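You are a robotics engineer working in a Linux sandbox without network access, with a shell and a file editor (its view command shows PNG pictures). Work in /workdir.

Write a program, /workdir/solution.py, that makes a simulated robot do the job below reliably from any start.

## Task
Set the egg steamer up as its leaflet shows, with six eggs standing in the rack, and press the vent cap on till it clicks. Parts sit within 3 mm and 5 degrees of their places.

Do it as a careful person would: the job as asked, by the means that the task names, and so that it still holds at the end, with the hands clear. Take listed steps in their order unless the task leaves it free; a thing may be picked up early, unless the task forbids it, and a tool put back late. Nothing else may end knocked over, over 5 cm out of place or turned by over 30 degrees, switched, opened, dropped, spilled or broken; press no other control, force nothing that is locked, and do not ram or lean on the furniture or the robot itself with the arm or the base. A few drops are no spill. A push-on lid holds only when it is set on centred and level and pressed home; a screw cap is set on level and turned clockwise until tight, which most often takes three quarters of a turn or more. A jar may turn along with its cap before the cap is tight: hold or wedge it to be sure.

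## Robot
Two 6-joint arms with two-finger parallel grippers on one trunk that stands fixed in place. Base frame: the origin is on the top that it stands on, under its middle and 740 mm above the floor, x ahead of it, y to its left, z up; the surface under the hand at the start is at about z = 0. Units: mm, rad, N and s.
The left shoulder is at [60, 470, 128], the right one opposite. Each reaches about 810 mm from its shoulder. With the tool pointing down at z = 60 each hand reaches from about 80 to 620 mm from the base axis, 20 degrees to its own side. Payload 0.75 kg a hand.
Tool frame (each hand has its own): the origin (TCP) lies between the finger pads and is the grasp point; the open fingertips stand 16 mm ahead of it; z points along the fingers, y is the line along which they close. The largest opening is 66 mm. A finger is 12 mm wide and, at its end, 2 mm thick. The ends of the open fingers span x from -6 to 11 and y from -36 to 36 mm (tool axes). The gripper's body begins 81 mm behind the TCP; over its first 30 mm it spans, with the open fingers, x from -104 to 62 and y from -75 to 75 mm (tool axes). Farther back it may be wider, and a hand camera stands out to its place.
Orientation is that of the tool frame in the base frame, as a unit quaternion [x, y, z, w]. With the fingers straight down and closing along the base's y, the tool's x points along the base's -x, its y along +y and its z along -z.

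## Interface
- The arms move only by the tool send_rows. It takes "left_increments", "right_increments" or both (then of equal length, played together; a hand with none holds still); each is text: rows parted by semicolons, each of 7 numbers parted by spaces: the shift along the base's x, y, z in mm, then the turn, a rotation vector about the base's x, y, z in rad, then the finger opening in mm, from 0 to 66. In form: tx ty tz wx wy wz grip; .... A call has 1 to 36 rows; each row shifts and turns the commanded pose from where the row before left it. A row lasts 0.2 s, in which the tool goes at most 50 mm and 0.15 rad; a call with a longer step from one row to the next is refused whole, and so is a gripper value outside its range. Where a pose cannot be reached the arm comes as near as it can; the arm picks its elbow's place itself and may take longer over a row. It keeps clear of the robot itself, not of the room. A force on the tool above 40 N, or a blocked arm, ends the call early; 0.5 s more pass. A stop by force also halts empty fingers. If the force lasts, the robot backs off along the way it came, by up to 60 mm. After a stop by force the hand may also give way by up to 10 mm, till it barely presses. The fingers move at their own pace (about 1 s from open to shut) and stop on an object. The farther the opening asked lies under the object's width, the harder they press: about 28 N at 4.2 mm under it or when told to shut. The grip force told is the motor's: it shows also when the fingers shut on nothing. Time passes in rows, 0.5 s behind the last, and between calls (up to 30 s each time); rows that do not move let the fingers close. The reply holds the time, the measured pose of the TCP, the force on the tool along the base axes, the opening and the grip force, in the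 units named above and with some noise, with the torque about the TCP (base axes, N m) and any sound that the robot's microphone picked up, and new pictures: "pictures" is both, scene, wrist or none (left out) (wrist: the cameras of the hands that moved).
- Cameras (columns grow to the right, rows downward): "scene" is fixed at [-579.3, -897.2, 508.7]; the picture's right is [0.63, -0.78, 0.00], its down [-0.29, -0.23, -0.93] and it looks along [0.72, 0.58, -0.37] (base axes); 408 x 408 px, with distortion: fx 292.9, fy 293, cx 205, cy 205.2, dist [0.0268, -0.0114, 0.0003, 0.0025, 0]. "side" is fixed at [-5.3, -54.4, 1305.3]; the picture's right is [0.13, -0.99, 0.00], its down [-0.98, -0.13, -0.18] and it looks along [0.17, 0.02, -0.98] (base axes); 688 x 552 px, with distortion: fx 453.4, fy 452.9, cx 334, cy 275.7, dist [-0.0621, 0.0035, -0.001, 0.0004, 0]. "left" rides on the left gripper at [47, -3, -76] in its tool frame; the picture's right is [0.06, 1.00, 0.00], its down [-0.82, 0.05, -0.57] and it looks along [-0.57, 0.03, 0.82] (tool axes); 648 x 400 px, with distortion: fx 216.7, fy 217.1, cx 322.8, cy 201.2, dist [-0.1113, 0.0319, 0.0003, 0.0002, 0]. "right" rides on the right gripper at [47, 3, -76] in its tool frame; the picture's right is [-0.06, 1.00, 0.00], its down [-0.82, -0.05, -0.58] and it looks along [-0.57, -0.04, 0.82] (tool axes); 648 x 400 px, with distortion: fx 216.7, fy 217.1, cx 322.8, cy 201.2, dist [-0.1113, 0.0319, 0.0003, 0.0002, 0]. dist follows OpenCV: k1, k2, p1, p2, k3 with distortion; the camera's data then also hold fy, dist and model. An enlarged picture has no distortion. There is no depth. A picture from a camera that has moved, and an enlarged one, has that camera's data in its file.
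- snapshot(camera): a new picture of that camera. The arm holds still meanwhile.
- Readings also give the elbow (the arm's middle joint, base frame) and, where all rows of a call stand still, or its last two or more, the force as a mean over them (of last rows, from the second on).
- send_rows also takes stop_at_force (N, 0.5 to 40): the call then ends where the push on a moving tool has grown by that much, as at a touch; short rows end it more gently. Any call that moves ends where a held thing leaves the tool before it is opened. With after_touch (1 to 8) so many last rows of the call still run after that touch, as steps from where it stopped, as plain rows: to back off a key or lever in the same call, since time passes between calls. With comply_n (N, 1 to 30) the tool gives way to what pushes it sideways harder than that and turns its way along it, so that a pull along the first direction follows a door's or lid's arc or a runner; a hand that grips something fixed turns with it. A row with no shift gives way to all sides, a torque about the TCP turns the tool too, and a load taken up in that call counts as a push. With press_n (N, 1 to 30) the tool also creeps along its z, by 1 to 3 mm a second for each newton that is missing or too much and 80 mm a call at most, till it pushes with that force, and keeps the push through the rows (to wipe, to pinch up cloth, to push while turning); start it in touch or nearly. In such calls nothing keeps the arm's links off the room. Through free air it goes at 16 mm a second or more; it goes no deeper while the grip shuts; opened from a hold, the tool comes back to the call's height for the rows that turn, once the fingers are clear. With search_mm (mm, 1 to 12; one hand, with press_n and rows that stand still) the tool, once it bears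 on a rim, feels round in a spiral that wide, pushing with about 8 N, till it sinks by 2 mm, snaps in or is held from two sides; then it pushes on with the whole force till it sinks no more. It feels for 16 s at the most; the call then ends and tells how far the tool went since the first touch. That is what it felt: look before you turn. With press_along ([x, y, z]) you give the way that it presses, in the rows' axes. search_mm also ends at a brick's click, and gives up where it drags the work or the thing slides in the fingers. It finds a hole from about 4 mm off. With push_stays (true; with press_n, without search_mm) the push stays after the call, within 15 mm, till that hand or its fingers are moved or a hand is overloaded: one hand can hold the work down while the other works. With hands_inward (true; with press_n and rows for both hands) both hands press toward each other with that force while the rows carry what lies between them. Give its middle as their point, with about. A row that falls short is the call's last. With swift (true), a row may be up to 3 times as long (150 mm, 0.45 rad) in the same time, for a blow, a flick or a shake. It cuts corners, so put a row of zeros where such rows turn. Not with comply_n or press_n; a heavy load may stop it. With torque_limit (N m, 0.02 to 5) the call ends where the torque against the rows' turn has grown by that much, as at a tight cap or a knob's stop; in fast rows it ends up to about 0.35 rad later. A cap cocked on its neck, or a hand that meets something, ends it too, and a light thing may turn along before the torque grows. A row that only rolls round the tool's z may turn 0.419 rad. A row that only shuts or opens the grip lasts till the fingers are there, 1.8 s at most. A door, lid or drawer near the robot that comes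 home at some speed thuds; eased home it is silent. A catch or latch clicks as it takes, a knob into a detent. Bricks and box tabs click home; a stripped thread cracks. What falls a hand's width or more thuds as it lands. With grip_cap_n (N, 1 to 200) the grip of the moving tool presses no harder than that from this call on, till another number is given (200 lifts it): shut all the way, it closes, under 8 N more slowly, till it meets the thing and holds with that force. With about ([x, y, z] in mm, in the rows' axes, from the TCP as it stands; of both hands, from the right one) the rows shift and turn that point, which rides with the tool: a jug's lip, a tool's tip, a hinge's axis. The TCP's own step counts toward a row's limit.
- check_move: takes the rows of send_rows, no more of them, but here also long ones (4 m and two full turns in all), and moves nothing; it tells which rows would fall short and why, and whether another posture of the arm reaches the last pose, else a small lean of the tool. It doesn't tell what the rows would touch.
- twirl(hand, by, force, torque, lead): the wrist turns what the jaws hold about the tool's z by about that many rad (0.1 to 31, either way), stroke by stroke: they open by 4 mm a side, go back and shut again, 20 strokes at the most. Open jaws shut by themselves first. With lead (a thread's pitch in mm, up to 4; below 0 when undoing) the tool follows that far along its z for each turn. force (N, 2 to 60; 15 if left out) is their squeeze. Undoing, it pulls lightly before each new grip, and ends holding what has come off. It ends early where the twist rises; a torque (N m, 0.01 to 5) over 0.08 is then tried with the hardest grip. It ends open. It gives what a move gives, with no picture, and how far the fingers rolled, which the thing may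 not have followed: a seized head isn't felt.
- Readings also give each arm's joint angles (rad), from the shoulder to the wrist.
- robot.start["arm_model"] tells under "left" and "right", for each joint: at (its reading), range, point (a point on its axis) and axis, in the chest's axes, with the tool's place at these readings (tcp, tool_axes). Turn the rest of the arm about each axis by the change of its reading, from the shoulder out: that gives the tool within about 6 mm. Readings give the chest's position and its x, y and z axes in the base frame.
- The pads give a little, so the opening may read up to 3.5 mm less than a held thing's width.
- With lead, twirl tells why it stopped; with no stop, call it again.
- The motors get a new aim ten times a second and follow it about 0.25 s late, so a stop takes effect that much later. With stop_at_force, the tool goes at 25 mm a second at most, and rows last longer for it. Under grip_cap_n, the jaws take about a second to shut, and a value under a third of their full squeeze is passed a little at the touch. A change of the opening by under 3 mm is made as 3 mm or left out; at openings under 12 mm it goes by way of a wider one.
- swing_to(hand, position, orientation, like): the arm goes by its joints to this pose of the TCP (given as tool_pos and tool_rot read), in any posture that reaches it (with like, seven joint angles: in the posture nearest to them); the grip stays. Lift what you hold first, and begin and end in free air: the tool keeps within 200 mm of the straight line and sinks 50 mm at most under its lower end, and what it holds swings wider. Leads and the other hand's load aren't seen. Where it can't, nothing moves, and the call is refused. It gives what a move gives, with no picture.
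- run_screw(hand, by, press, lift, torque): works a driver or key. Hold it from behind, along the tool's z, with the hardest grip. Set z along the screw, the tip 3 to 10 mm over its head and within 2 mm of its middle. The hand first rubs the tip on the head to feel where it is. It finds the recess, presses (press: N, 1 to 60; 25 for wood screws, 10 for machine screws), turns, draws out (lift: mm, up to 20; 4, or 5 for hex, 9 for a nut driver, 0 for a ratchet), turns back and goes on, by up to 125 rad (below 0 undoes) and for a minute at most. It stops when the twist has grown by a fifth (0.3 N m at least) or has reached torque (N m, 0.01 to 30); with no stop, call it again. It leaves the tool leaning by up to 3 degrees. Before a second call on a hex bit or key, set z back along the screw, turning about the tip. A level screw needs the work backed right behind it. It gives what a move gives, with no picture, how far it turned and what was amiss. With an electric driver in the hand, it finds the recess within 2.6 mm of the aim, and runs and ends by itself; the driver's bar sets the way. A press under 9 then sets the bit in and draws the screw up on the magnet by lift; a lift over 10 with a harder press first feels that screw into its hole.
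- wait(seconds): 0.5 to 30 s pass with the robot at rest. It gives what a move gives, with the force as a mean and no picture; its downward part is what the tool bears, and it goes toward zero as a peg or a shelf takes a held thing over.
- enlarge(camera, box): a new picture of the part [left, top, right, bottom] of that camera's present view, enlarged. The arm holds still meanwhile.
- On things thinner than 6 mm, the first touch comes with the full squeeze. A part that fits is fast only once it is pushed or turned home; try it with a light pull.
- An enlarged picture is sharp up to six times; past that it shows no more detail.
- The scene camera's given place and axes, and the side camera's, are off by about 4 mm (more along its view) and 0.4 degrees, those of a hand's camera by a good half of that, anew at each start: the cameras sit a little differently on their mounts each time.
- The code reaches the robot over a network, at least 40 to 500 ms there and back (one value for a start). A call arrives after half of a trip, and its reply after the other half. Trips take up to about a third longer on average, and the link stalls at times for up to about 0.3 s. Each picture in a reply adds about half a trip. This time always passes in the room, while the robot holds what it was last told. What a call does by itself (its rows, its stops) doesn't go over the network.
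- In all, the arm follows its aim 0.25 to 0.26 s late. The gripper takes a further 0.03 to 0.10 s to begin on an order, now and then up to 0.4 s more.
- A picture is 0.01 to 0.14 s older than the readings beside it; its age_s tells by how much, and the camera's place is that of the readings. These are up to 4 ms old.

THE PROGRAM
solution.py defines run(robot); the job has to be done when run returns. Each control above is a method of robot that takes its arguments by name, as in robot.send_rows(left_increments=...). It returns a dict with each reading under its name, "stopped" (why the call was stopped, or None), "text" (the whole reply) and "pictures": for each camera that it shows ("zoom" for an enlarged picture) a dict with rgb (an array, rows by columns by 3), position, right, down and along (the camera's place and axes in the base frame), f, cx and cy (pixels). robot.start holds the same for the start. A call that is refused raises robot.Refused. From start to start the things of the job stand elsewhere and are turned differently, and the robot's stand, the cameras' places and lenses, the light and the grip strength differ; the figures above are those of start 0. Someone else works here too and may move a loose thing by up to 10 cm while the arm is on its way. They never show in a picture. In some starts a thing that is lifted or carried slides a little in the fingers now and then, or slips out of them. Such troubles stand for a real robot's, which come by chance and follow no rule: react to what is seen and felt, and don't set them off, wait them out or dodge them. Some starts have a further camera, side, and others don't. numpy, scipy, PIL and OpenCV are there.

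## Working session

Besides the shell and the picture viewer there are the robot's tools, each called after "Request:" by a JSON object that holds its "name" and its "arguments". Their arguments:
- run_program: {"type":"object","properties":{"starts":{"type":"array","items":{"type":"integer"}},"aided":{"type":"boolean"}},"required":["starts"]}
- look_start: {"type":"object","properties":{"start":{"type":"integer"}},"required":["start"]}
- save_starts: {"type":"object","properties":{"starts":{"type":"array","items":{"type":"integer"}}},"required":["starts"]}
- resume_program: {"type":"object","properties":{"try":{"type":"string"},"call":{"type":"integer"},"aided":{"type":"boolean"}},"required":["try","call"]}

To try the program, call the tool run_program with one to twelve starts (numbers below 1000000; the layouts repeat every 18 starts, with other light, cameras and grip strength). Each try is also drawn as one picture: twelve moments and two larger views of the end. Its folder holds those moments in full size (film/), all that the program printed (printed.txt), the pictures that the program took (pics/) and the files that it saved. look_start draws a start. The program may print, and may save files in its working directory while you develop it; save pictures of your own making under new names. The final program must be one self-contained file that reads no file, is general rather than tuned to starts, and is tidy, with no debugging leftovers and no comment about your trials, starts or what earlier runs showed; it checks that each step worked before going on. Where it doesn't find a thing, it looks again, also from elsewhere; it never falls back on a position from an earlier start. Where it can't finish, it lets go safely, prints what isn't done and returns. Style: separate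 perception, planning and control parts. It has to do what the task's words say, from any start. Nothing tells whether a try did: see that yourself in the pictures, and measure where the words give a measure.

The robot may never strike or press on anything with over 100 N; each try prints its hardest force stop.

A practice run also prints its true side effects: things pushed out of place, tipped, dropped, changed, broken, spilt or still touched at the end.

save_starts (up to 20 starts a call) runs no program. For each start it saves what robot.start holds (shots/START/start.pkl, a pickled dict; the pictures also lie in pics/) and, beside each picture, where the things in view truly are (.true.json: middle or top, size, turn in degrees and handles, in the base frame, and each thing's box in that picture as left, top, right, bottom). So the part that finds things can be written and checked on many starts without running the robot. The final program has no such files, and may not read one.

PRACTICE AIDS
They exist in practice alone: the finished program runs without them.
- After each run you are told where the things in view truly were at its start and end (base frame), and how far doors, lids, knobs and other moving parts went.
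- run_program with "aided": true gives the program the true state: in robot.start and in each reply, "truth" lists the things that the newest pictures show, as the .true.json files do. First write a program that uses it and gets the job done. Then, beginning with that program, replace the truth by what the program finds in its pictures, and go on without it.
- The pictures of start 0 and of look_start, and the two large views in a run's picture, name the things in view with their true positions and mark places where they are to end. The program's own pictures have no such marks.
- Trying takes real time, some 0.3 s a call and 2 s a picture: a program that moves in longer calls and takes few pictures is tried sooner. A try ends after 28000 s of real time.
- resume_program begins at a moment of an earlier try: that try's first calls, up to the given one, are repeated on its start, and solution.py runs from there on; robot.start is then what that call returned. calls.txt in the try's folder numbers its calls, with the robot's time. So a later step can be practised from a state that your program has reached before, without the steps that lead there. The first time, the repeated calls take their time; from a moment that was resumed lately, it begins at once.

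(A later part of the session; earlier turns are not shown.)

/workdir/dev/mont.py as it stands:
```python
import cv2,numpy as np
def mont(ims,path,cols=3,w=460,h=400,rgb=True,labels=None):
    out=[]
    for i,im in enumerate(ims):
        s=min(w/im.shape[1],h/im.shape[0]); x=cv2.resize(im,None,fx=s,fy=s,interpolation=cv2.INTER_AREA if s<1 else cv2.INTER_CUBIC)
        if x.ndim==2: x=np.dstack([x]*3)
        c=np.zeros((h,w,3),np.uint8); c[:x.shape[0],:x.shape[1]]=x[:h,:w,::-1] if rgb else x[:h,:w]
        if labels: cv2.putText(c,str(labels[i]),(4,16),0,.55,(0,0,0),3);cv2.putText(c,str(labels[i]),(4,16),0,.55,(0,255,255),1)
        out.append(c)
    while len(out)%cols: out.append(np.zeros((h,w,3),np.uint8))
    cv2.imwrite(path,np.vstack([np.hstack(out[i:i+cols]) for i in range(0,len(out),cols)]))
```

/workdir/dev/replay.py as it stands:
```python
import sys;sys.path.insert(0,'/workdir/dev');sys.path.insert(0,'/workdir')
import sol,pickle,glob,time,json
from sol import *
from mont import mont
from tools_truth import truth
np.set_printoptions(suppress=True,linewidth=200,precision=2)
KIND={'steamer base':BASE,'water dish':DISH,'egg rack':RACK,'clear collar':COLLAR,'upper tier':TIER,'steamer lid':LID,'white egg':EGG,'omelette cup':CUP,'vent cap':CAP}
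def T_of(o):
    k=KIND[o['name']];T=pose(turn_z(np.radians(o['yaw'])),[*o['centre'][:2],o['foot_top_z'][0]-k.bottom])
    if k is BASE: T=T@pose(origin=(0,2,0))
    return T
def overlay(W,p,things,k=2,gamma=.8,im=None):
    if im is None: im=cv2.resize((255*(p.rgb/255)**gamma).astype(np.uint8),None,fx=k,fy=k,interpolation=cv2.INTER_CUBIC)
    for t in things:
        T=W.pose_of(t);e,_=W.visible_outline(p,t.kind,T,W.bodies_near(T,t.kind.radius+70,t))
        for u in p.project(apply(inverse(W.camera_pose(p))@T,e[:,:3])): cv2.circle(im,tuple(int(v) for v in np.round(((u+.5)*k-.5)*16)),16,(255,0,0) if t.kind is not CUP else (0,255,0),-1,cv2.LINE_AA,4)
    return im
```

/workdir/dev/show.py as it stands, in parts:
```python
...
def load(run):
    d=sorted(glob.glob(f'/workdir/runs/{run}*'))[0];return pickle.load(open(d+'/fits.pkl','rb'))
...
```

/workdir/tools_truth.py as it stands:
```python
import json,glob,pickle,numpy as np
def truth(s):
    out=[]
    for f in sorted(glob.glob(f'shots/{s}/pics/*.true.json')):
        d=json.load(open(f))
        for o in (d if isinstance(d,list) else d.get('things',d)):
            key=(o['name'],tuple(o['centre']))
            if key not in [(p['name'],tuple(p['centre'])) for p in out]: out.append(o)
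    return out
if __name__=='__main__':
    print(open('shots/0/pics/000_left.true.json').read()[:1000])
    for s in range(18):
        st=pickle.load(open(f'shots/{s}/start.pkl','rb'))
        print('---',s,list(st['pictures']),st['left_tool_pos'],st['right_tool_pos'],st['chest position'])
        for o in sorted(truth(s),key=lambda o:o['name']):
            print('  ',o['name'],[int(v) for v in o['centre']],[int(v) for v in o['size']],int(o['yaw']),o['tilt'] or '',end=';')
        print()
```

Request:
{"name": "run_program", "arguments": {"starts": [0,1,2,4,5,6,7,8,9,10,11,13], "aided": true}}

```text
start 0: the program ran to its end; ended at 40 s after 25 calls; force stops 0; side effects: none; picture: runs/013_start0/film.png
truly, at the start (base frame, mm): steamer base middle [219.0, -226.0, 26.0], turned 75.0 degrees; water dish middle [253.0, -21.0, 10.0], turned -179.0 degrees; egg rack middle [420.0, 24.0, 17.0], turned -89.0 degrees; clear collar middle [270.0, -458.0, 30.0], turned 4.0 degrees; upper tier middle [443.0, -490.0, 18.0], turned -88.0 degrees; omelette cup middle [454.0, -711.0, 13.0], turned -17.0 degrees; omelette cup middle [307.0, -627.0, 13.0], turned -129.0 degrees; steamer lid middle [448.0, -221.0, 32.0], turned -88.0 degrees; white egg middle [281.0, 254.0, 36.0], turned 0.0 degrees; white egg middle [126.0, 192.0, 28.0], turned 103.0 degrees; white egg middle [483.0, 203.0, 28.0], turned -133.0 degrees; white egg middle [200.0, 77.0, 28.0], turned 175.0 degrees; white egg middle [296.0, 124.0, 28.0], turned 8.0 degrees; white egg middle [129.0, 112.0, 28.0], turned -76.0 degrees; vent cap middle [113.0, -638.0, 8.0], turned 142.0 degrees; funnel middle [425.0, 407.0, 61.0], turned -90.0 degrees
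truly, at the end (base frame, mm): steamer base middle [219.0, -226.0, 26.0], turned 75.0 degrees; water dish middle [253.0, -21.0, 10.0], turned -179.0 degrees; egg rack middle [420.0, 24.0, 17.0], turned -89.0 degrees; clear collar middle [270.0, -458.0, 30.0], turned 4.0 degrees; upper tier middle [443.0, -490.0, 18.0], turned -88.0 degrees; omelette cup middle [454.0, -711.0, 13.0], turned -17.0 degrees; omelette cup middle [307.0, -627.0, 13.0], turned -129.0 degrees; steamer lid middle [448.0, -221.0, 32.0], turned -88.0 degrees; white egg middle [281.0, 254.0, 36.0], turned 0.0 degrees; white egg middle [126.0, 192.0, 28.0], turned 103.0 degrees; white egg middle [483.0, 203.0, 28.0], turned -133.0 degrees; white egg middle [200.0, 77.0, 28.0], turned 175.0 degrees; white egg middle [296.0, 124.0, 28.0], turned 8.0 degrees; white egg middle [129.0, 112.0, 28.0], turned -76.0 degrees; vent cap middle [113.0, -638.0, 8.0], turned 142.0 degrees; gear deck middle [280.0, 945.0, 27.0], turned -90.0 degrees
['stopped', 'text', 'taken', 'truth', 'pictures']
[('side', (552, 688, 3)), ('side', (548, 688, 3)), ('side', (548, 688, 3))] dict_keys(['stopped', 'text', 't', 'left_tool_pos', 'left_tool_rot', 'left_contact_force', 'left_torque', 'left_width', 'left_grasp_force', 'left_joint angles', 'left_elbow', 'right_tool_pos', 'right_tool_rot', 'right_contact_force', 'right_torque', 'right_width', 'right_grasp_force', 'right_joint angles', 'right_elbow', "right joints allow a turn about the tool's z of", 'chest position', 'chest axes', 'truth', 'pictures'])

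start 1: the program ran to its end; ended at 48 s after 25 calls; force stops 0; side effects: none; picture: runs/013_start1/film.png
truly, at the start (base frame, mm): steamer base middle [237.0, 14.0, 26.0], turned -92.0 degrees; water dish middle [286.0, 246.0, 10.0], turned -92.0 degrees; egg rack middle [425.0, 235.0, 17.0], turned -92.0 degrees; clear collar middle [223.0, -231.0, 30.0], turned -88.0 degrees; upper tier middle [406.0, -229.0, 18.0], turned -78.0 degrees; omelette cup middle [181.0, -395.0, 13.0], turned -82.0 degrees; omelette cup middle [466.0, -451.0, 13.0], turned 142.0 degrees; steamer lid middle [438.0, 12.0, 32.0], turned -78.0 degrees; white egg middle [284.0, 448.0, 36.0], turned 4.0 degrees; white egg middle [38.0, 164.0, 28.0], turned 124.0 degrees; white egg middle [553.0, 410.0, 28.0], turned 1.0 degrees; white egg middle [116.0, 298.0, 28.0], turned -125.0 degrees; white egg middle [348.0, 394.0, 36.0], turned 4.0 degrees; white egg middle [407.0, 399.0, 36.0], turned 4.0 degrees; vent cap middle [360.0, -440.0, 8.0], turned -170.0 degrees; steamer leaflet middle [637.0, 4.0, 133.0], turned -90.0 degrees
truly, at the end (base frame, mm): steamer base middle [237.0, 14.0, 26.0], turned -92.0 degrees; water dish middle [286.0, 246.0, 10.0], turned -92.0 degrees; egg rack middle [425.0, 235.0, 17.0], turned -92.0 degrees; clear collar middle [223.0, -231.0, 30.0], turned -88.0 degrees; upper tier middle [406.0, -229.0, 18.0], turned -78.0 degrees; omelette cup middle [181.0, -395.0, 13.0], turned -82.0 degrees; omelette cup middle [466.0, -451.0, 13.0], turned 142.0 degrees; steamer lid middle [438.0, 12.0, 32.0], turned -78.0 degrees; white egg middle [284.0, 448.0, 36.0], turned 4.0 degrees; white egg middle [38.0, 164.0, 28.0],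 turned 124.0 degrees; white egg middle [553.0, 410.0, 28.0], turned 1.0 degrees; white egg middle [116.0, 298.0, 28.0], turned -125.0 degrees; white egg middle [348.0, 394.0, 36.0], turned 4.0 degrees; white egg middle [407.0, 399.0, 36.0], turned 4.0 degrees; vent cap middle [360.0, -440.0, 8.0], turned -170.0 degrees; whipper bowl middle [280.0, 695.0, 38.0], turned -90.0 degrees
['stopped', 'text', 'taken', 'truth', 'pictures']
[('side', (552, 688, 3)), ('side', (548, 688, 3)), ('side', (548, 688, 3))] dict_keys(['stopped', 'text', 't', 'left_tool_pos', 'left_tool_rot', 'left_contact_force', 'left_torque', 'left_width', 'left_grasp_force', 'left_joint angles', 'left_elbow', 'right_tool_pos', 'right_tool_rot', 'right_contact_force', 'right_torque', 'right_width', 'right_grasp_force', 'right_joint angles', 'right_elbow', "right joints allow a turn about the tool's z of", 'chest position', 'chest axes', 'truth', 'pictures'])

start 2: the program ran to its end; ended at 45 s after 25 calls; force stops 0; side effects: none; picture: runs/013_start2/film.png
truly, at the start (base frame, mm): steamer base middle [231.0, -202.0, 26.0], turned 84.0 degrees; water dish middle [211.0, 10.0, 10.0], turned 0.0 degrees; egg rack middle [446.0, 18.0, 17.0], turned -83.0 degrees; clear collar middle [252.0, -451.0, 30.0], turned -81.0 degrees; upper tier middle [448.0, -449.0, 18.0], turned -92.0 degrees; omelette cup middle [138.0, -646.0, 13.0], turned 92.0 degrees; omelette cup middle [289.0, -665.0, 13.0], turned 80.0 degrees; steamer lid middle [447.0, -217.0, 32.0], turned -93.0 degrees; white egg middle [282.0, 267.0, 36.0], turned 2.0 degrees; white egg middle [516.0, 221.0, 28.0], turned 161.0 degrees; white egg middle [400.0, 271.0, 36.0], turned 2.0 degrees; white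 egg middle [284.0, 209.0, 36.0], turned 2.0 degrees; white egg middle [95.0, 206.0, 28.0], turned 58.0 degrees; white egg middle [402.0, 213.0, 36.0], turned 2.0 degrees; vent cap middle [436.0, -690.0, 8.0], turned -175.0 degrees; funnel middle [425.0, 407.0, 61.0], turned -90.0 degrees
truly, at the end (base frame, mm): steamer base middle [231.0, -202.0, 26.0], turned 84.0 degrees; water dish middle [211.0, 10.0, 10.0], turned 0.0 degrees; egg rack middle [446.0, 18.0, 17.0], turned -83.0 degrees; clear collar middle [252.0, -451.0, 30.0], turned -81.0 degrees; upper tier middle [448.0, -449.0, 18.0], turned -92.0 degrees; omelette cup middle [138.0, -646.0, 13.0], turned 92.0 degrees; omelette cup middle [289.0, -665.0, 13.0], turned 80.0 degrees; steamer lid middle [447.0, -217.0, 32.0], turned -93.0 degrees; white egg middle [282.0, 267.0, 36.0], turned 2.0 degrees; white egg middle [516.0, 221.0, 28.0], turned 161.0 degrees; white egg middle [400.0, 271.0, 36.0], turned 2.0 degrees; white egg middle [284.0, 209.0, 36.0], turned 2.0 degrees; white egg middle [95.0, 206.0, 28.0], turned 58.0 degrees; white egg middle [402.0, 213.0, 36.0], turned 2.0 degrees; vent cap middle [436.0, -690.0, 8.0], turned -175.0 degrees; whipper base middle [298.0, 700.0, 72.0], turned -90.0 degrees
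['stopped', 'text', 'taken', 'truth', 'pictures']
[('side', (552, 688, 3)), ('side', (548, 688, 3)), ('side', (548, 688, 3))] dict_keys(['stopped', 'text', 't', 'left_tool_pos', 'left_tool_rot', 'left_contact_force', 'left_torque', 'left_width', 'left_grasp_force', 'left_joint angles', 'left_elbow', 'right_tool_pos', 'right_tool_rot', 'right_contact_force', 'right_torque', 'right_width', 'right_grasp_force', 'right_joint angles', 'right_elbow', "right joints allow a turn about the tool's z of", 'chest position', 'chest axes', 'truth', 'pictures'])

start 4: the program ran to its end; ended at 44 s after 25 calls; force stops 0; side effects: none; picture: runs/013_start4/film.png
truly, at the start (base frame, mm): steamer base middle [243.0, 3.0, 26.0], turned -163.0 degrees; water dish middle [85.0, 216.0, 10.0], turned 172.0 degrees; egg rack middle [427.0, 234.0, 17.0], turned -98.0 degrees; clear collar middle [197.0, -274.0, 30.0], turned -137.0 degrees; upper tier middle [443.0, -261.0, 18.0], turned -89.0 degrees; omelette cup middle [281.0, -518.0, 13.0], turned -56.0 degrees; omelette cup middle [572.0, -479.0, 13.0], turned 95.0 degrees; steamer lid middle [455.0, 0.0, 32.0], turned -90.0 degrees; white egg middle [290.0, 285.0, 28.0], turned -38.0 degrees; white egg middle [332.0, 443.0, 36.0], turned -1.0 degrees; white egg middle [493.0, 402.0, 28.0], turned -167.0 degrees; white egg middle [273.0, 386.0, 36.0], turned -1.0 degrees; white egg middle [82.0, 345.0, 28.0], turned -14.0 degrees; white egg middle [391.0, 385.0, 36.0], turned -1.0 degrees; vent cap middle [407.0, -423.0, 8.0], turned -126.0 degrees; wooden egg stand middle [332.0, 414.0, 11.0], turned -1.0 degrees
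truly, at the end (base frame, mm): steamer base middle [243.0, 3.0, 26.0], turned -163.0 degrees; water dish middle [85.0, 216.0, 10.0], turned 172.0 degrees; egg rack middle [427.0, 234.0, 17.0], turned -98.0 degrees; clear collar middle [197.0, -274.0, 30.0], turned -137.0 degrees; upper tier middle [443.0, -261.0, 18.0], turned -89.0 degrees; omelette cup middle [281.0, -518.0, 13.0], turned -56.0 degrees; omelette cup middle [572.0, -479.0, 13.0], turned 95.0 degrees; steamer lid middle [455.0, 0.0, 32.0], turned -90.0 degrees; white egg middle [290.0, 285.0, 28.0], turned -38.0 degrees; white egg middle [332.0, 443.0, 36.0], turned -1.0 degrees; white egg middle [493.0, 402.0, 28.0], turned -167.0 degrees; white egg middle [273.0, 386.0, 36.0], turned -1.0 degrees; white egg middle [82.0, 345.0, 28.0], turned -14.0 degrees; white egg middle [391.0, 385.0, 36.0], turned -1.0 degrees; vent cap middle [407.0, -423.0, 8.0], turned -126.0 degrees; whipper bowl middle [280.0, 695.0, 38.0], turned -90.0 degrees
['stopped', 'text', 'taken', 'truth', 'pictures']
[('side', (552, 688, 3)), ('side', (548, 688, 3)), ('side', (548, 688, 3))] dict_keys(['stopped', 'text', 't', 'left_tool_pos', 'left_tool_rot', 'left_contact_force', 'left_torque', 'left_width', 'left_grasp_force', 'left_joint angles', 'left_elbow', 'right_tool_pos', 'right_tool_rot', 'right_contact_force', 'right_torque', 'right_width', 'right_grasp_force', 'right_joint angles', 'right_elbow', "right joints allow a turn about the tool's z of", 'chest position', 'chest axes', 'truth', 'pictures'])

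start 5: the program ran to its end; ended at 54 s after 25 calls; force stops 0; side effects: none; picture: runs/013_start5/film.png
truly, at the start (base frame, mm): steamer base middle [278.0, 2.0, 26.0], turned -87.0 degrees; water dish middle [202.0, 277.0, 10.0], turned -169.0 degrees; egg rack middle [382.0, 247.0, 17.0], turned -93.0 degrees; clear collar middle [243.0, -260.0, 30.0], turned -113.0 degrees; upper tier middle [537.0, -311.0, 18.0], turned 177.0 degrees; omelette cup middle [289.0, -534.0, 13.0], turned -108.0 degrees; omelette cup middle [393.0, -453.0, 13.0], turned 1.0 degrees; steamer lid middle [454.0, 25.0, 32.0], turned -86.0 degrees; white egg middle [281.0, 454.0, 36.0], turned 0.0 degrees; white egg middle [340.0, 454.0, 36.0], turned 0.0 degrees; white egg middle [399.0, 454.0, 36.0], turned 0.0 degrees; white egg middle [205.0, 399.0, 28.0], turned -70.0 degrees; white egg middle [258.0, 161.0, 28.0], turned 165.0 degrees; white egg middle [500.0, 432.0, 28.0], turned 3.0 degrees; vent cap middle [57.0, -341.0, 8.0], turned 84.0 degrees; steamer leaflet middle [639.0, 0.0, 133.0], turned -90.0 degrees
truly, at the end (base frame, mm): steamer base middle [278.0, 2.0, 26.0], turned -87.0 degrees; water dish middle [202.0, 277.0, 10.0], turned -169.0 degrees; egg rack middle [382.0, 247.0, 17.0], turned -93.0 degrees; clear collar middle [243.0, -260.0, 30.0], turned -113.0 degrees; upper tier middle [537.0, -311.0, 18.0], turned 177.0 degrees; omelette cup middle [289.0, -534.0, 13.0], turned -108.0 degrees; omelette cup middle [393.0, -453.0, 13.0], turned 1.0 degrees; steamer lid middle [454.0, 25.0, 32.0], turned -86.0 degrees; white egg middle [281.0, 454.0, 36.0], turned 0.0 degrees; white egg middle [340.0, 454.0, 36.0], turned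 0.0 degrees; white egg middle [399.0, 454.0, 36.0], turned 0.0 degrees; white egg middle [205.0, 399.0, 28.0], turned -70.0 degrees; white egg middle [258.0, 161.0, 28.0], turned 165.0 degrees; white egg middle [500.0, 432.0, 28.0], turned 3.0 degrees; vent cap middle [57.0, -341.0, 8.0], turned 84.0 degrees; whipper bowl middle [280.0, 695.0, 38.0], turned -90.0 degrees
['stopped', 'text', 'taken', 'truth', 'pictures']
[('side', (552, 688, 3)), ('side', (548, 688, 3)), ('side', (548, 688, 3))] dict_keys(['stopped', 'text', 't', 'left_tool_pos', 'left_tool_rot', 'left_contact_force', 'left_torque', 'left_width', 'left_grasp_force', 'left_joint angles', 'left_elbow', 'right_tool_pos', 'right_tool_rot', 'right_contact_force', 'right_torque', 'right_width', 'right_grasp_force', 'right_joint angles', 'right_elbow', "right joints allow a turn about the tool's z of", 'chest position', 'chest axes', 'truth', 'pictures'])

start 6: the program ran to its end; ended at 48 s after 25 calls; force stops 0; side effects: none; picture: runs/013_start6/film.png
truly, at the start (base frame, mm): steamer base middle [235.0, 15.0, 26.0], turned -98.0 degrees; water dish middle [211.0, 248.0, 10.0], turned -91.0 degrees; egg rack middle [457.0, 241.0, 17.0], turned -93.0 degrees; clear collar middle [148.0, -236.0, 30.0], turned -12.0 degrees; upper tier middle [417.0, -233.0, 18.0], turned 84.0 degrees; omelette cup middle [504.0, -480.0, 13.0], turned 101.0 degrees; omelette cup middle [211.0, -384.0, 13.0], turned -158.0 degrees; steamer lid middle [435.0, 13.0, 32.0], turned -101.0 degrees; white egg middle [287.0, 456.0, 36.0], turned 3.0 degrees; white egg middle [197.0, 398.0, 28.0], turned -38.0 degrees; white egg middle [405.0, 462.0, 36.0], turned 3.0 degrees; white egg middle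 [290.0, 398.0, 36.0], turned 3.0 degrees; white egg middle [349.0, 401.0, 36.0], turned 3.0 degrees; white egg middle [589.0, 345.0, 28.0], turned 69.0 degrees; vent cap middle [220.0, -504.0, 8.0], turned 177.0 degrees; steamer leaflet middle [639.0, 0.0, 133.0], turned -90.0 degrees
truly, at the end (base frame, mm): steamer base middle [235.0, 15.0, 26.0], turned -98.0 degrees; water dish middle [211.0, 248.0, 10.0], turned -91.0 degrees; egg rack middle [457.0, 241.0, 17.0], turned -93.0 degrees; clear collar middle [148.0, -236.0, 30.0], turned -12.0 degrees; upper tier middle [417.0, -233.0, 18.0], turned 84.0 degrees; omelette cup middle [504.0, -480.0, 13.0], turned 101.0 degrees; omelette cup middle [211.0, -384.0, 13.0], turned -158.0 degrees; steamer lid middle [435.0, 13.0, 32.0], turned -101.0 degrees; white egg middle [287.0, 456.0, 36.0], turned 3.0 degrees; white egg middle [197.0, 398.0, 28.0], turned -38.0 degrees; white egg middle [405.0, 462.0, 36.0], turned 3.0 degrees; white egg middle [290.0, 398.0, 36.0], turned 3.0 degrees; white egg middle [349.0, 401.0, 36.0], turned 3.0 degrees; white egg middle [589.0, 345.0, 28.0], turned 69.0 degrees; vent cap middle [220.0, -504.0, 8.0], turned 177.0 degrees; whipper bowl middle [280.0, 695.0, 38.0], turned -90.0 degrees
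['stopped', 'text', 'taken', 'truth', 'pictures']
[('side', (552, 688, 3)), ('side', (548, 688, 3)), ('side', (548, 688, 3))] dict_keys(['stopped', 'text', 't', 'left_tool_pos', 'left_tool_rot', 'left_contact_force', 'left_torque', 'left_width', 'left_grasp_force', 'left_joint angles', 'left_elbow', 'right_tool_pos', 'right_tool_rot', 'right_contact_force', 'right_torque', 'right_width', 'right_grasp_force', 'right_joint angles', 'right_elbow', "right joints allow a turn about the tool's z of", 'chest position', 'chest axes', 'truth', 'pictures'])

start 7: the program ran to its end; ended at 49 s after 25 calls; force stops 0; side effects: none; picture: runs/013_start7/film.png
truly, at the start (base frame, mm): steamer base middle [173.0, -60.0, 26.0], turned -104.0 degrees; water dish middle [268.0, 175.0, 10.0], turned -89.0 degrees; egg rack middle [425.0, 185.0, 17.0], turned -92.0 degrees; clear collar middle [166.0, -309.0, 30.0], turned 161.0 degrees; upper tier middle [404.0, -302.0, 18.0], turned -86.0 degrees; omelette cup middle [204.0, -486.0, 13.0], turned 121.0 degrees; omelette cup middle [430.0, -504.0, 13.0], turned 48.0 degrees; steamer lid middle [409.0, -59.0, 32.0], turned 106.0 degrees; white egg middle [131.0, 341.0, 28.0], turned 69.0 degrees; white egg middle [569.0, 316.0, 28.0], turned 87.0 degrees; white egg middle [399.0, 404.0, 36.0], turned 0.0 degrees; white egg middle [117.0, 181.0, 28.0], turned -17.0 degrees; white egg middle [340.0, 346.0, 36.0], turned 0.0 degrees; white egg middle [600.0, 229.0, 28.0], turned -117.0 degrees; vent cap middle [642.0, -415.0, 8.0], turned -108.0 degrees; steamer leaflet middle [639.0, -50.0, 133.0], turned -90.0 degrees
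truly, at the end (base frame, mm): steamer base middle [173.0, -60.0, 26.0], turned -104.0 degrees; water dish middle [268.0, 175.0, 10.0], turned -89.0 degrees; egg rack middle [425.0, 185.0, 17.0], turned -92.0 degrees; clear collar middle [166.0, -309.0, 30.0], turned 161.0 degrees; upper tier middle [404.0, -302.0, 18.0], turned -86.0 degrees; omelette cup middle [204.0, -486.0, 13.0], turned 121.0 degrees; omelette cup middle [430.0, -504.0, 13.0], turned 48.0 degrees; steamer lid middle [409.0, -59.0, 32.0], turned 106.0 degrees; white egg middle [131.0, 341.0, 28.0], turned 69.0 degrees; white egg middle [569.0, 316.0, 28.0], turned 87.0 degrees; white egg middle [399.0, 404.0, 36.0], turned 0.0 degrees; white egg middle [117.0, 181.0, 28.0], turned -17.0 degrees; white egg middle [340.0, 346.0, 36.0], turned 0.0 degrees; white egg middle [600.0, 229.0, 28.0], turned -117.0 degrees; vent cap middle [642.0, -415.0, 8.0], turned -108.0 degrees; whipper bowl middle [280.0, 645.0, 38.0], turned -90.0 degrees
['stopped', 'text', 'taken', 'truth', 'pictures']
[('side', (552, 688, 3)), ('side', (548, 688, 3)), ('side', (548, 688, 3))] dict_keys(['stopped', 'text', 't', 'left_tool_pos', 'left_tool_rot', 'left_contact_force', 'left_torque', 'left_width', 'left_grasp_force', 'left_joint angles', 'left_elbow', 'right_tool_pos', 'right_tool_rot', 'right_contact_force', 'right_torque', 'right_width', 'right_grasp_force', 'right_joint angles', 'right_elbow', "right joints allow a turn about the tool's z of", 'chest position', 'chest axes', 'truth', 'pictures'])

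start 8: the program ran to its end; ended at 49 s after 25 calls; force stops 0; side effects: none; picture: runs/013_start8/film.png
truly, at the start (base frame, mm): steamer base middle [258.0, -31.0, 26.0], turned -4.0 degrees; water dish middle [209.0, 147.0, 10.0], turned -2.0 degrees; egg rack middle [414.0, 197.0, 17.0], turned -94.0 degrees; clear collar middle [165.0, -245.0, 30.0], turned 12.0 degrees; upper tier middle [421.0, -351.0, 18.0], turned -88.0 degrees; omelette cup middle [259.0, -405.0, 13.0], turned -102.0 degrees; omelette cup middle [358.0, -537.0, 13.0], turned -66.0 degrees; steamer lid middle [455.0, -50.0, 32.0], turned -90.0 degrees; white egg middle [94.0, 338.0, 28.0], turned -43.0 degrees; white egg middle [351.0, 425.0, 36.0], turned -2.0 degrees; white egg middle [410.0, 423.0, 36.0], turned -2.0 degrees; white egg middle [200.0, 299.0, 28.0], turned -56.0 degrees; white egg middle [522.0, 340.0, 28.0], turned -112.0 degrees; white egg middle [408.0, 365.0, 36.0], turned -2.0 degrees; vent cap middle [581.0, -481.0, 8.0], turned -31.0 degrees; wooden egg stand middle [350.0, 396.0, 11.0], turned -2.0 degrees
truly, at the end (base frame, mm): steamer base middle [258.0, -31.0, 26.0], turned -4.0 degrees; water dish middle [209.0, 147.0, 10.0], turned -2.0 degrees; egg rack middle [414.0, 197.0, 17.0], turned -94.0 degrees; clear collar middle [165.0, -245.0, 30.0], turned 12.0 degrees; upper tier middle [421.0, -351.0, 18.0], turned -88.0 degrees; omelette cup middle [259.0, -405.0, 13.0], turned -102.0 degrees; omelette cup middle [358.0, -537.0, 13.0], turned -66.0 degrees; steamer lid middle [455.0, -50.0, 32.0], turned -90.0 degrees; white egg middle [94.0, 338.0, 28.0], turned -43.0 degrees; white egg middle [351.0, 425.0,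 36.0], turned -2.0 degrees; white egg middle [410.0, 423.0, 36.0], turned -2.0 degrees; white egg middle [200.0, 299.0, 28.0], turned -56.0 degrees; white egg middle [522.0, 340.0, 28.0], turned -112.0 degrees; white egg middle [408.0, 365.0, 36.0], turned -2.0 degrees; vent cap middle [581.0, -481.0, 8.0], turned -31.0 degrees; whipper bowl middle [280.0, 645.0, 38.0], turned -90.0 degrees
['stopped', 'text', 'taken', 'truth', 'pictures']
[('side', (552, 688, 3)), ('side', (548, 688, 3)), ('side', (548, 688, 3))] dict_keys(['stopped', 'text', 't', 'left_tool_pos', 'left_tool_rot', 'left_contact_force', 'left_torque', 'left_width', 'left_grasp_force', 'left_joint angles', 'left_elbow', 'right_tool_pos', 'right_tool_rot', 'right_contact_force', 'right_torque', 'right_width', 'right_grasp_force', 'right_joint angles', 'right_elbow', "right joints allow a turn about the tool's z of", 'chest position', 'chest axes', 'truth', 'pictures'])

start 9: the program ran to its end; ended at 46 s after 25 calls; force stops 0; side effects: none; picture: runs/013_start9/film.png
truly, at the start (base frame, mm): steamer base middle [193.0, 57.0, 26.0], turned 176.0 degrees; water dish middle [228.0, 263.0, 10.0], turned -93.0 degrees; egg rack middle [384.0, 267.0, 17.0], turned -91.0 degrees; clear collar middle [128.0, -211.0, 30.0], turned 16.0 degrees; upper tier middle [385.0, -211.0, 18.0], turned -92.0 degrees; omelette cup middle [187.0, -373.0, 13.0], turned 17.0 degrees; omelette cup middle [255.0, -486.0, 13.0], turned -93.0 degrees; steamer lid middle [410.0, 27.0, 32.0], turned -91.0 degrees; white egg middle [14.0, 330.0, 28.0], turned -162.0 degrees; white egg middle [255.0, 518.0, 36.0], turned 7.0 degrees; white egg middle [313.0, 526.0, 36.0], turned 7.0 degrees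; white egg middle [16.0, 180.0, 28.0], turned -110.0 degrees; white egg middle [573.0, 422.0, 28.0], turned 42.0 degrees; white egg middle [94.0, 281.0, 28.0], turned 92.0 degrees; vent cap middle [354.0, -414.0, 8.0], turned 31.0 degrees; wooden egg stand middle [259.0, 490.0, 11.0], turned 7.0 degrees
truly, at the end (base frame, mm): steamer base middle [193.0, 57.0, 26.0], turned 176.0 degrees; water dish middle [228.0, 263.0, 10.0], turned -93.0 degrees; egg rack middle [384.0, 267.0, 17.0], turned -91.0 degrees; clear collar middle [128.0, -211.0, 30.0], turned 16.0 degrees; upper tier middle [385.0, -211.0, 18.0], turned -92.0 degrees; omelette cup middle [187.0, -373.0, 13.0], turned 17.0 degrees; omelette cup middle [255.0, -486.0, 13.0], turned -93.0 degrees; steamer lid middle [410.0, 27.0, 32.0], turned -91.0 degrees; white egg middle [14.0, 330.0, 28.0], turned -162.0 degrees; white egg middle [255.0, 518.0, 36.0], turned 7.0 degrees; white egg middle [313.0, 526.0, 36.0], turned 7.0 degrees; white egg middle [16.0, 180.0, 28.0], turned -110.0 degrees; white egg middle [573.0, 422.0, 28.0], turned 42.0 degrees; white egg middle [94.0, 281.0, 28.0], turned 92.0 degrees; vent cap middle [354.0, -414.0, 8.0], turned 31.0 degrees; whipper bowl middle [230.0, 745.0, 38.0], turned -90.0 degrees
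['stopped', 'text', 'taken', 'truth', 'pictures']
[('side', (552, 688, 3)), ('side', (548, 688, 3)), ('side', (548, 688, 3))] dict_keys(['stopped', 'text', 't', 'left_tool_pos', 'left_tool_rot', 'left_contact_force', 'left_torque', 'left_width', 'left_grasp_force', 'left_joint angles', 'left_elbow', 'right_tool_pos', 'right_tool_rot', 'right_contact_force', 'right_torque', 'right_width', 'right_grasp_force', 'right_joint angles', 'right_elbow', "right joints allow a turn about the tool's z of", 'chest position', 'chest axes', 'truth', 'pictures'])

start 10: the program ran to its end; ended at 40 s after 25 calls; force stops 0; side effects: none; picture: runs/013_start10/film.png
truly, at the start (base frame, mm): steamer base middle [243.0, 9.0, 26.0], turned 176.0 degrees; water dish middle [177.0, 214.0, 10.0], turned 87.0 degrees; egg rack middle [377.0, 225.0, 17.0], turned -103.0 degrees; clear collar middle [178.0, -212.0, 30.0], turned 1.0 degrees; upper tier middle [500.0, -364.0, 18.0], turned -20.0 degrees; omelette cup middle [277.0, -339.0, 13.0], turned -57.0 degrees; omelette cup middle [278.0, -483.0, 13.0], turned -52.0 degrees; steamer lid middle [450.0, -69.0, 32.0], turned -90.0 degrees; white egg middle [290.0, 443.0, 36.0], turned -2.0 degrees; white egg middle [349.0, 441.0, 36.0], turned -2.0 degrees; white egg middle [98.0, 327.0, 22.0], turned 41.0 degrees; white egg middle [287.0, 385.0, 36.0], turned -2.0 degrees; white egg middle [175.0, 394.0, 28.0], turned 15.0 degrees; white egg middle [414.0, 524.0, 28.0], turned -94.0 degrees; vent cap middle [202.0, -430.0, 8.0], turned 99.0 degrees; wooden egg stand middle [348.0, 412.0, 11.0], turned -2.0 degrees
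truly, at the end (base frame, mm): steamer base middle [243.0, 9.0, 26.0], turned 176.0 degrees; water dish middle [177.0, 214.0, 10.0], turned 87.0 degrees; egg rack middle [377.0, 225.0, 17.0], turned -103.0 degrees; clear collar middle [178.0, -212.0, 30.0], turned 1.0 degrees; upper tier middle [500.0, -364.0, 18.0], turned -20.0 degrees; omelette cup middle [277.0, -339.0, 13.0], turned -57.0 degrees; omelette cup middle [278.0, -483.0, 13.0], turned -52.0 degrees; steamer lid middle [450.0, -69.0, 32.0], turned -90.0 degrees; white egg middle [290.0, 443.0, 36.0], turned -2.0 degrees; white egg middle [349.0, 441.0, 36.0], turned -2.0 degrees; white egg middle [98.0, 327.0, 22.0], turned 41.0 degrees; white egg middle [287.0, 385.0, 36.0], turned -2.0 degrees; white egg middle [175.0, 394.0, 28.0], turned 15.0 degrees; white egg middle [414.0, 524.0, 28.0], turned -94.0 degrees; vent cap middle [202.0, -430.0, 8.0], turned 99.0 degrees; whipper bowl middle [280.0, 695.0, 38.0], turned -90.0 degrees
['stopped', 'text', 'taken', 'truth', 'pictures']
[('side', (552, 688, 3)), ('side', (548, 688, 3)), ('side', (548, 688, 3))] dict_keys(['stopped', 'text', 't', 'left_tool_pos', 'left_tool_rot', 'left_contact_force', 'left_torque', 'left_width', 'left_grasp_force', 'left_joint angles', 'left_elbow', 'right_tool_pos', 'right_tool_rot', 'right_contact_force', 'right_torque', 'right_width', 'right_grasp_force', 'right_joint angles', 'right_elbow', "right joints allow a turn about the tool's z of", 'chest position', 'chest axes', 'truth', 'pictures'])

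start 11: the program ran to its end; ended at 46 s after 25 calls; force stops 0; side effects: none; picture: runs/013_start11/film.png
truly, at the start (base frame, mm): steamer base middle [240.0, -23.0, 26.0], turned -114.0 degrees; water dish middle [194.0, 244.0, 10.0], turned -18.0 degrees; egg rack middle [416.0, 228.0, 17.0], turned -97.0 degrees; clear collar middle [211.0, -290.0, 30.0], turned -54.0 degrees; upper tier middle [445.0, -240.0, 18.0], turned -89.0 degrees; omelette cup middle [433.0, -397.0, 13.0], turned -68.0 degrees; omelette cup middle [206.0, -501.0, 13.0], turned -21.0 degrees; steamer lid middle [451.0, 12.0, 32.0], turned -89.0 degrees; white egg middle [270.0, 444.0, 36.0], turned 2.0 degrees; white egg middle [329.0, 446.0, 36.0], turned 2.0 degrees; white egg middle [509.0, 428.0, 28.0], turned -44.0 degrees; white egg middle [48.0, 282.0, 28.0], turned 89.0 degrees; white egg middle [331.0, 388.0, 36.0], turned 2.0 degrees; white egg middle [390.0, 391.0, 36.0], turned 2.0 degrees; vent cap middle [347.0, -491.0, 8.0], turned 124.0 degrees; steamer leaflet middle [638.0, -97.0, 133.0], turned -90.0 degrees
truly, at the end (base frame, mm): steamer base middle [240.0, -23.0, 26.0], turned -114.0 degrees; water dish middle [194.0, 244.0, 10.0], turned -18.0 degrees; egg rack middle [416.0, 228.0, 17.0], turned -97.0 degrees; clear collar middle [211.0, -290.0, 30.0], turned -54.0 degrees; upper tier middle [445.0, -240.0, 18.0], turned -89.0 degrees; omelette cup middle [433.0, -397.0, 13.0], turned -68.0 degrees; omelette cup middle [206.0, -501.0, 13.0], turned -21.0 degrees; steamer lid middle [451.0, 12.0, 32.0], turned -89.0 degrees; white egg middle [270.0, 444.0, 36.0], turned 2.0 degrees; white egg middle [329.0, 446.0, 36.0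], turned 2.0 degrees; white egg middle [509.0, 428.0, 28.0], turned -44.0 degrees; white egg middle [48.0, 282.0, 28.0], turned 89.0 degrees; white egg middle [331.0, 388.0, 36.0], turned 2.0 degrees; white egg middle [390.0, 391.0, 36.0], turned 2.0 degrees; vent cap middle [347.0, -491.0, 8.0], turned 124.0 degrees; whipper bowl middle [280.0, 695.0, 38.0], turned -90.0 degrees
['stopped', 'text', 'taken', 'truth', 'pictures']
[('side', (552, 688, 3)), ('side', (548, 688, 3)), ('side', (548, 688, 3))] dict_keys(['stopped', 'text', 't', 'left_tool_pos', 'left_tool_rot', 'left_contact_force', 'left_torque', 'left_width', 'left_grasp_force', 'left_joint angles', 'left_elbow', 'right_tool_pos', 'right_tool_rot', 'right_contact_force', 'right_torque', 'right_width', 'right_grasp_force', 'right_joint angles', 'right_elbow', "right joints allow a turn about the tool's z of", 'chest position', 'chest axes', 'truth', 'pictures'])

start 13: the program ran to its end; ended at 42 s after 25 calls; force stops 0; side effects: none; picture: runs/013_start13/film.png
truly, at the start (base frame, mm): steamer base middle [190.0, -130.0, 26.0], turned 3.0 degrees; water dish middle [145.0, 66.0, 10.0], turned 85.0 degrees; egg rack middle [429.0, 118.0, 17.0], turned -88.0 degrees; clear collar middle [239.0, -366.0, 30.0], turned -89.0 degrees; upper tier middle [451.0, -372.0, 18.0], turned -101.0 degrees; omelette cup middle [132.0, -598.0, 13.0], turned 0.0 degrees; omelette cup middle [296.0, -555.0, 13.0], turned 11.0 degrees; steamer lid middle [421.0, -100.0, 32.0], turned -99.0 degrees; white egg middle [281.0, 354.0, 36.0], turned 0.0 degrees; white egg middle [554.0, 292.0, 28.0], turned -156.0 degrees; white egg middle [307.0, 220.0, 28.0], turned -129.0 degrees;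 white egg middle [235.0, 205.0, 28.0], turned 159.0 degrees; white egg middle [108.0, 215.0, 28.0], turned 131.0 degrees; white egg middle [399.0, 296.0, 36.0], turned 0.0 degrees; vent cap middle [373.0, -521.0, 8.0], turned -150.0 degrees; steamer leaflet middle [641.0, -30.0, 133.0], turned -91.0 degrees
truly, at the end (base frame, mm): steamer base middle [190.0, -130.0, 26.0], turned 3.0 degrees; water dish middle [145.0, 66.0, 10.0], turned 85.0 degrees; egg rack middle [429.0, 118.0, 17.0], turned -88.0 degrees; clear collar middle [239.0, -366.0, 30.0], turned -89.0 degrees; upper tier middle [451.0, -372.0, 18.0], turned -101.0 degrees; omelette cup middle [132.0, -598.0, 13.0], turned 0.0 degrees; omelette cup middle [296.0, -555.0, 13.0], turned 11.0 degrees; steamer lid middle [421.0, -100.0, 32.0], turned -99.0 degrees; white egg middle [281.0, 354.0, 36.0], turned 0.0 degrees; white egg middle [554.0, 292.0, 28.0], turned -156.0 degrees; white egg middle [307.0, 220.0, 28.0], turned -129.0 degrees; white egg middle [235.0, 205.0, 28.0], turned 159.0 degrees; white egg middle [108.0, 215.0, 28.0], turned 131.0 degrees; white egg middle [399.0, 296.0, 36.0], turned 0.0 degrees; vent cap middle [373.0, -521.0, 8.0], turned -150.0 degrees; whipper base middle [299.0, 800.0, 72.0], turned -90.0 degrees
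['stopped', 'text', 'taken', 'truth', 'pictures']
[('side', (552, 688, 3)), ('side', (548, 688, 3)), ('side', (548, 688, 3))] dict_keys(['stopped', 'text', 't', 'left_tool_pos', 'left_tool_rot', 'left_contact_force', 'left_torque', 'left_width', 'left_grasp_force', 'left_joint angles', 'left_elbow', 'right_tool_pos', 'right_tool_rot', 'right_contact_force', 'right_torque', 'right_width', 'right_grasp_force', 'right_joint angles', 'right_elbow', "right joints allow a turn about the tool's z of", 'chest position', 'chest axes', 'truth', 'pictures'])
```

```bash
cd /workdir
cat > dev/surv.py <<'EOF'
import sys;sys.path.insert(0,'/workdir/dev')
from replay import *
def surveys():
    out={}
    for f in sorted(glob.glob('/workdir/runs/*/survey.pkl')):
        s=int(f.split('start')[1].split('/')[0]);out[s]=f
    return out
def load_survey(s):
    S=pickle.load(open(surveys()[s],'rb'))
    for o in S['pics']: o['pic']['rgb']=cv2.imdecode(o['pic']['rgb'],1)
    return S
if __name__=='__main__':
    ims=[];lab=[]
    for s in sorted(surveys()):
        S=load_survey(s);ims.append(S['pics'][int(sys.argv[1])]['pic']['rgb']);lab.append(s)
    mont(ims,'/workdir/tmp/m0.png',4,500,400,labels=lab)
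EOF
python3 dev/surv.py 3
```

```text
(no output)
```

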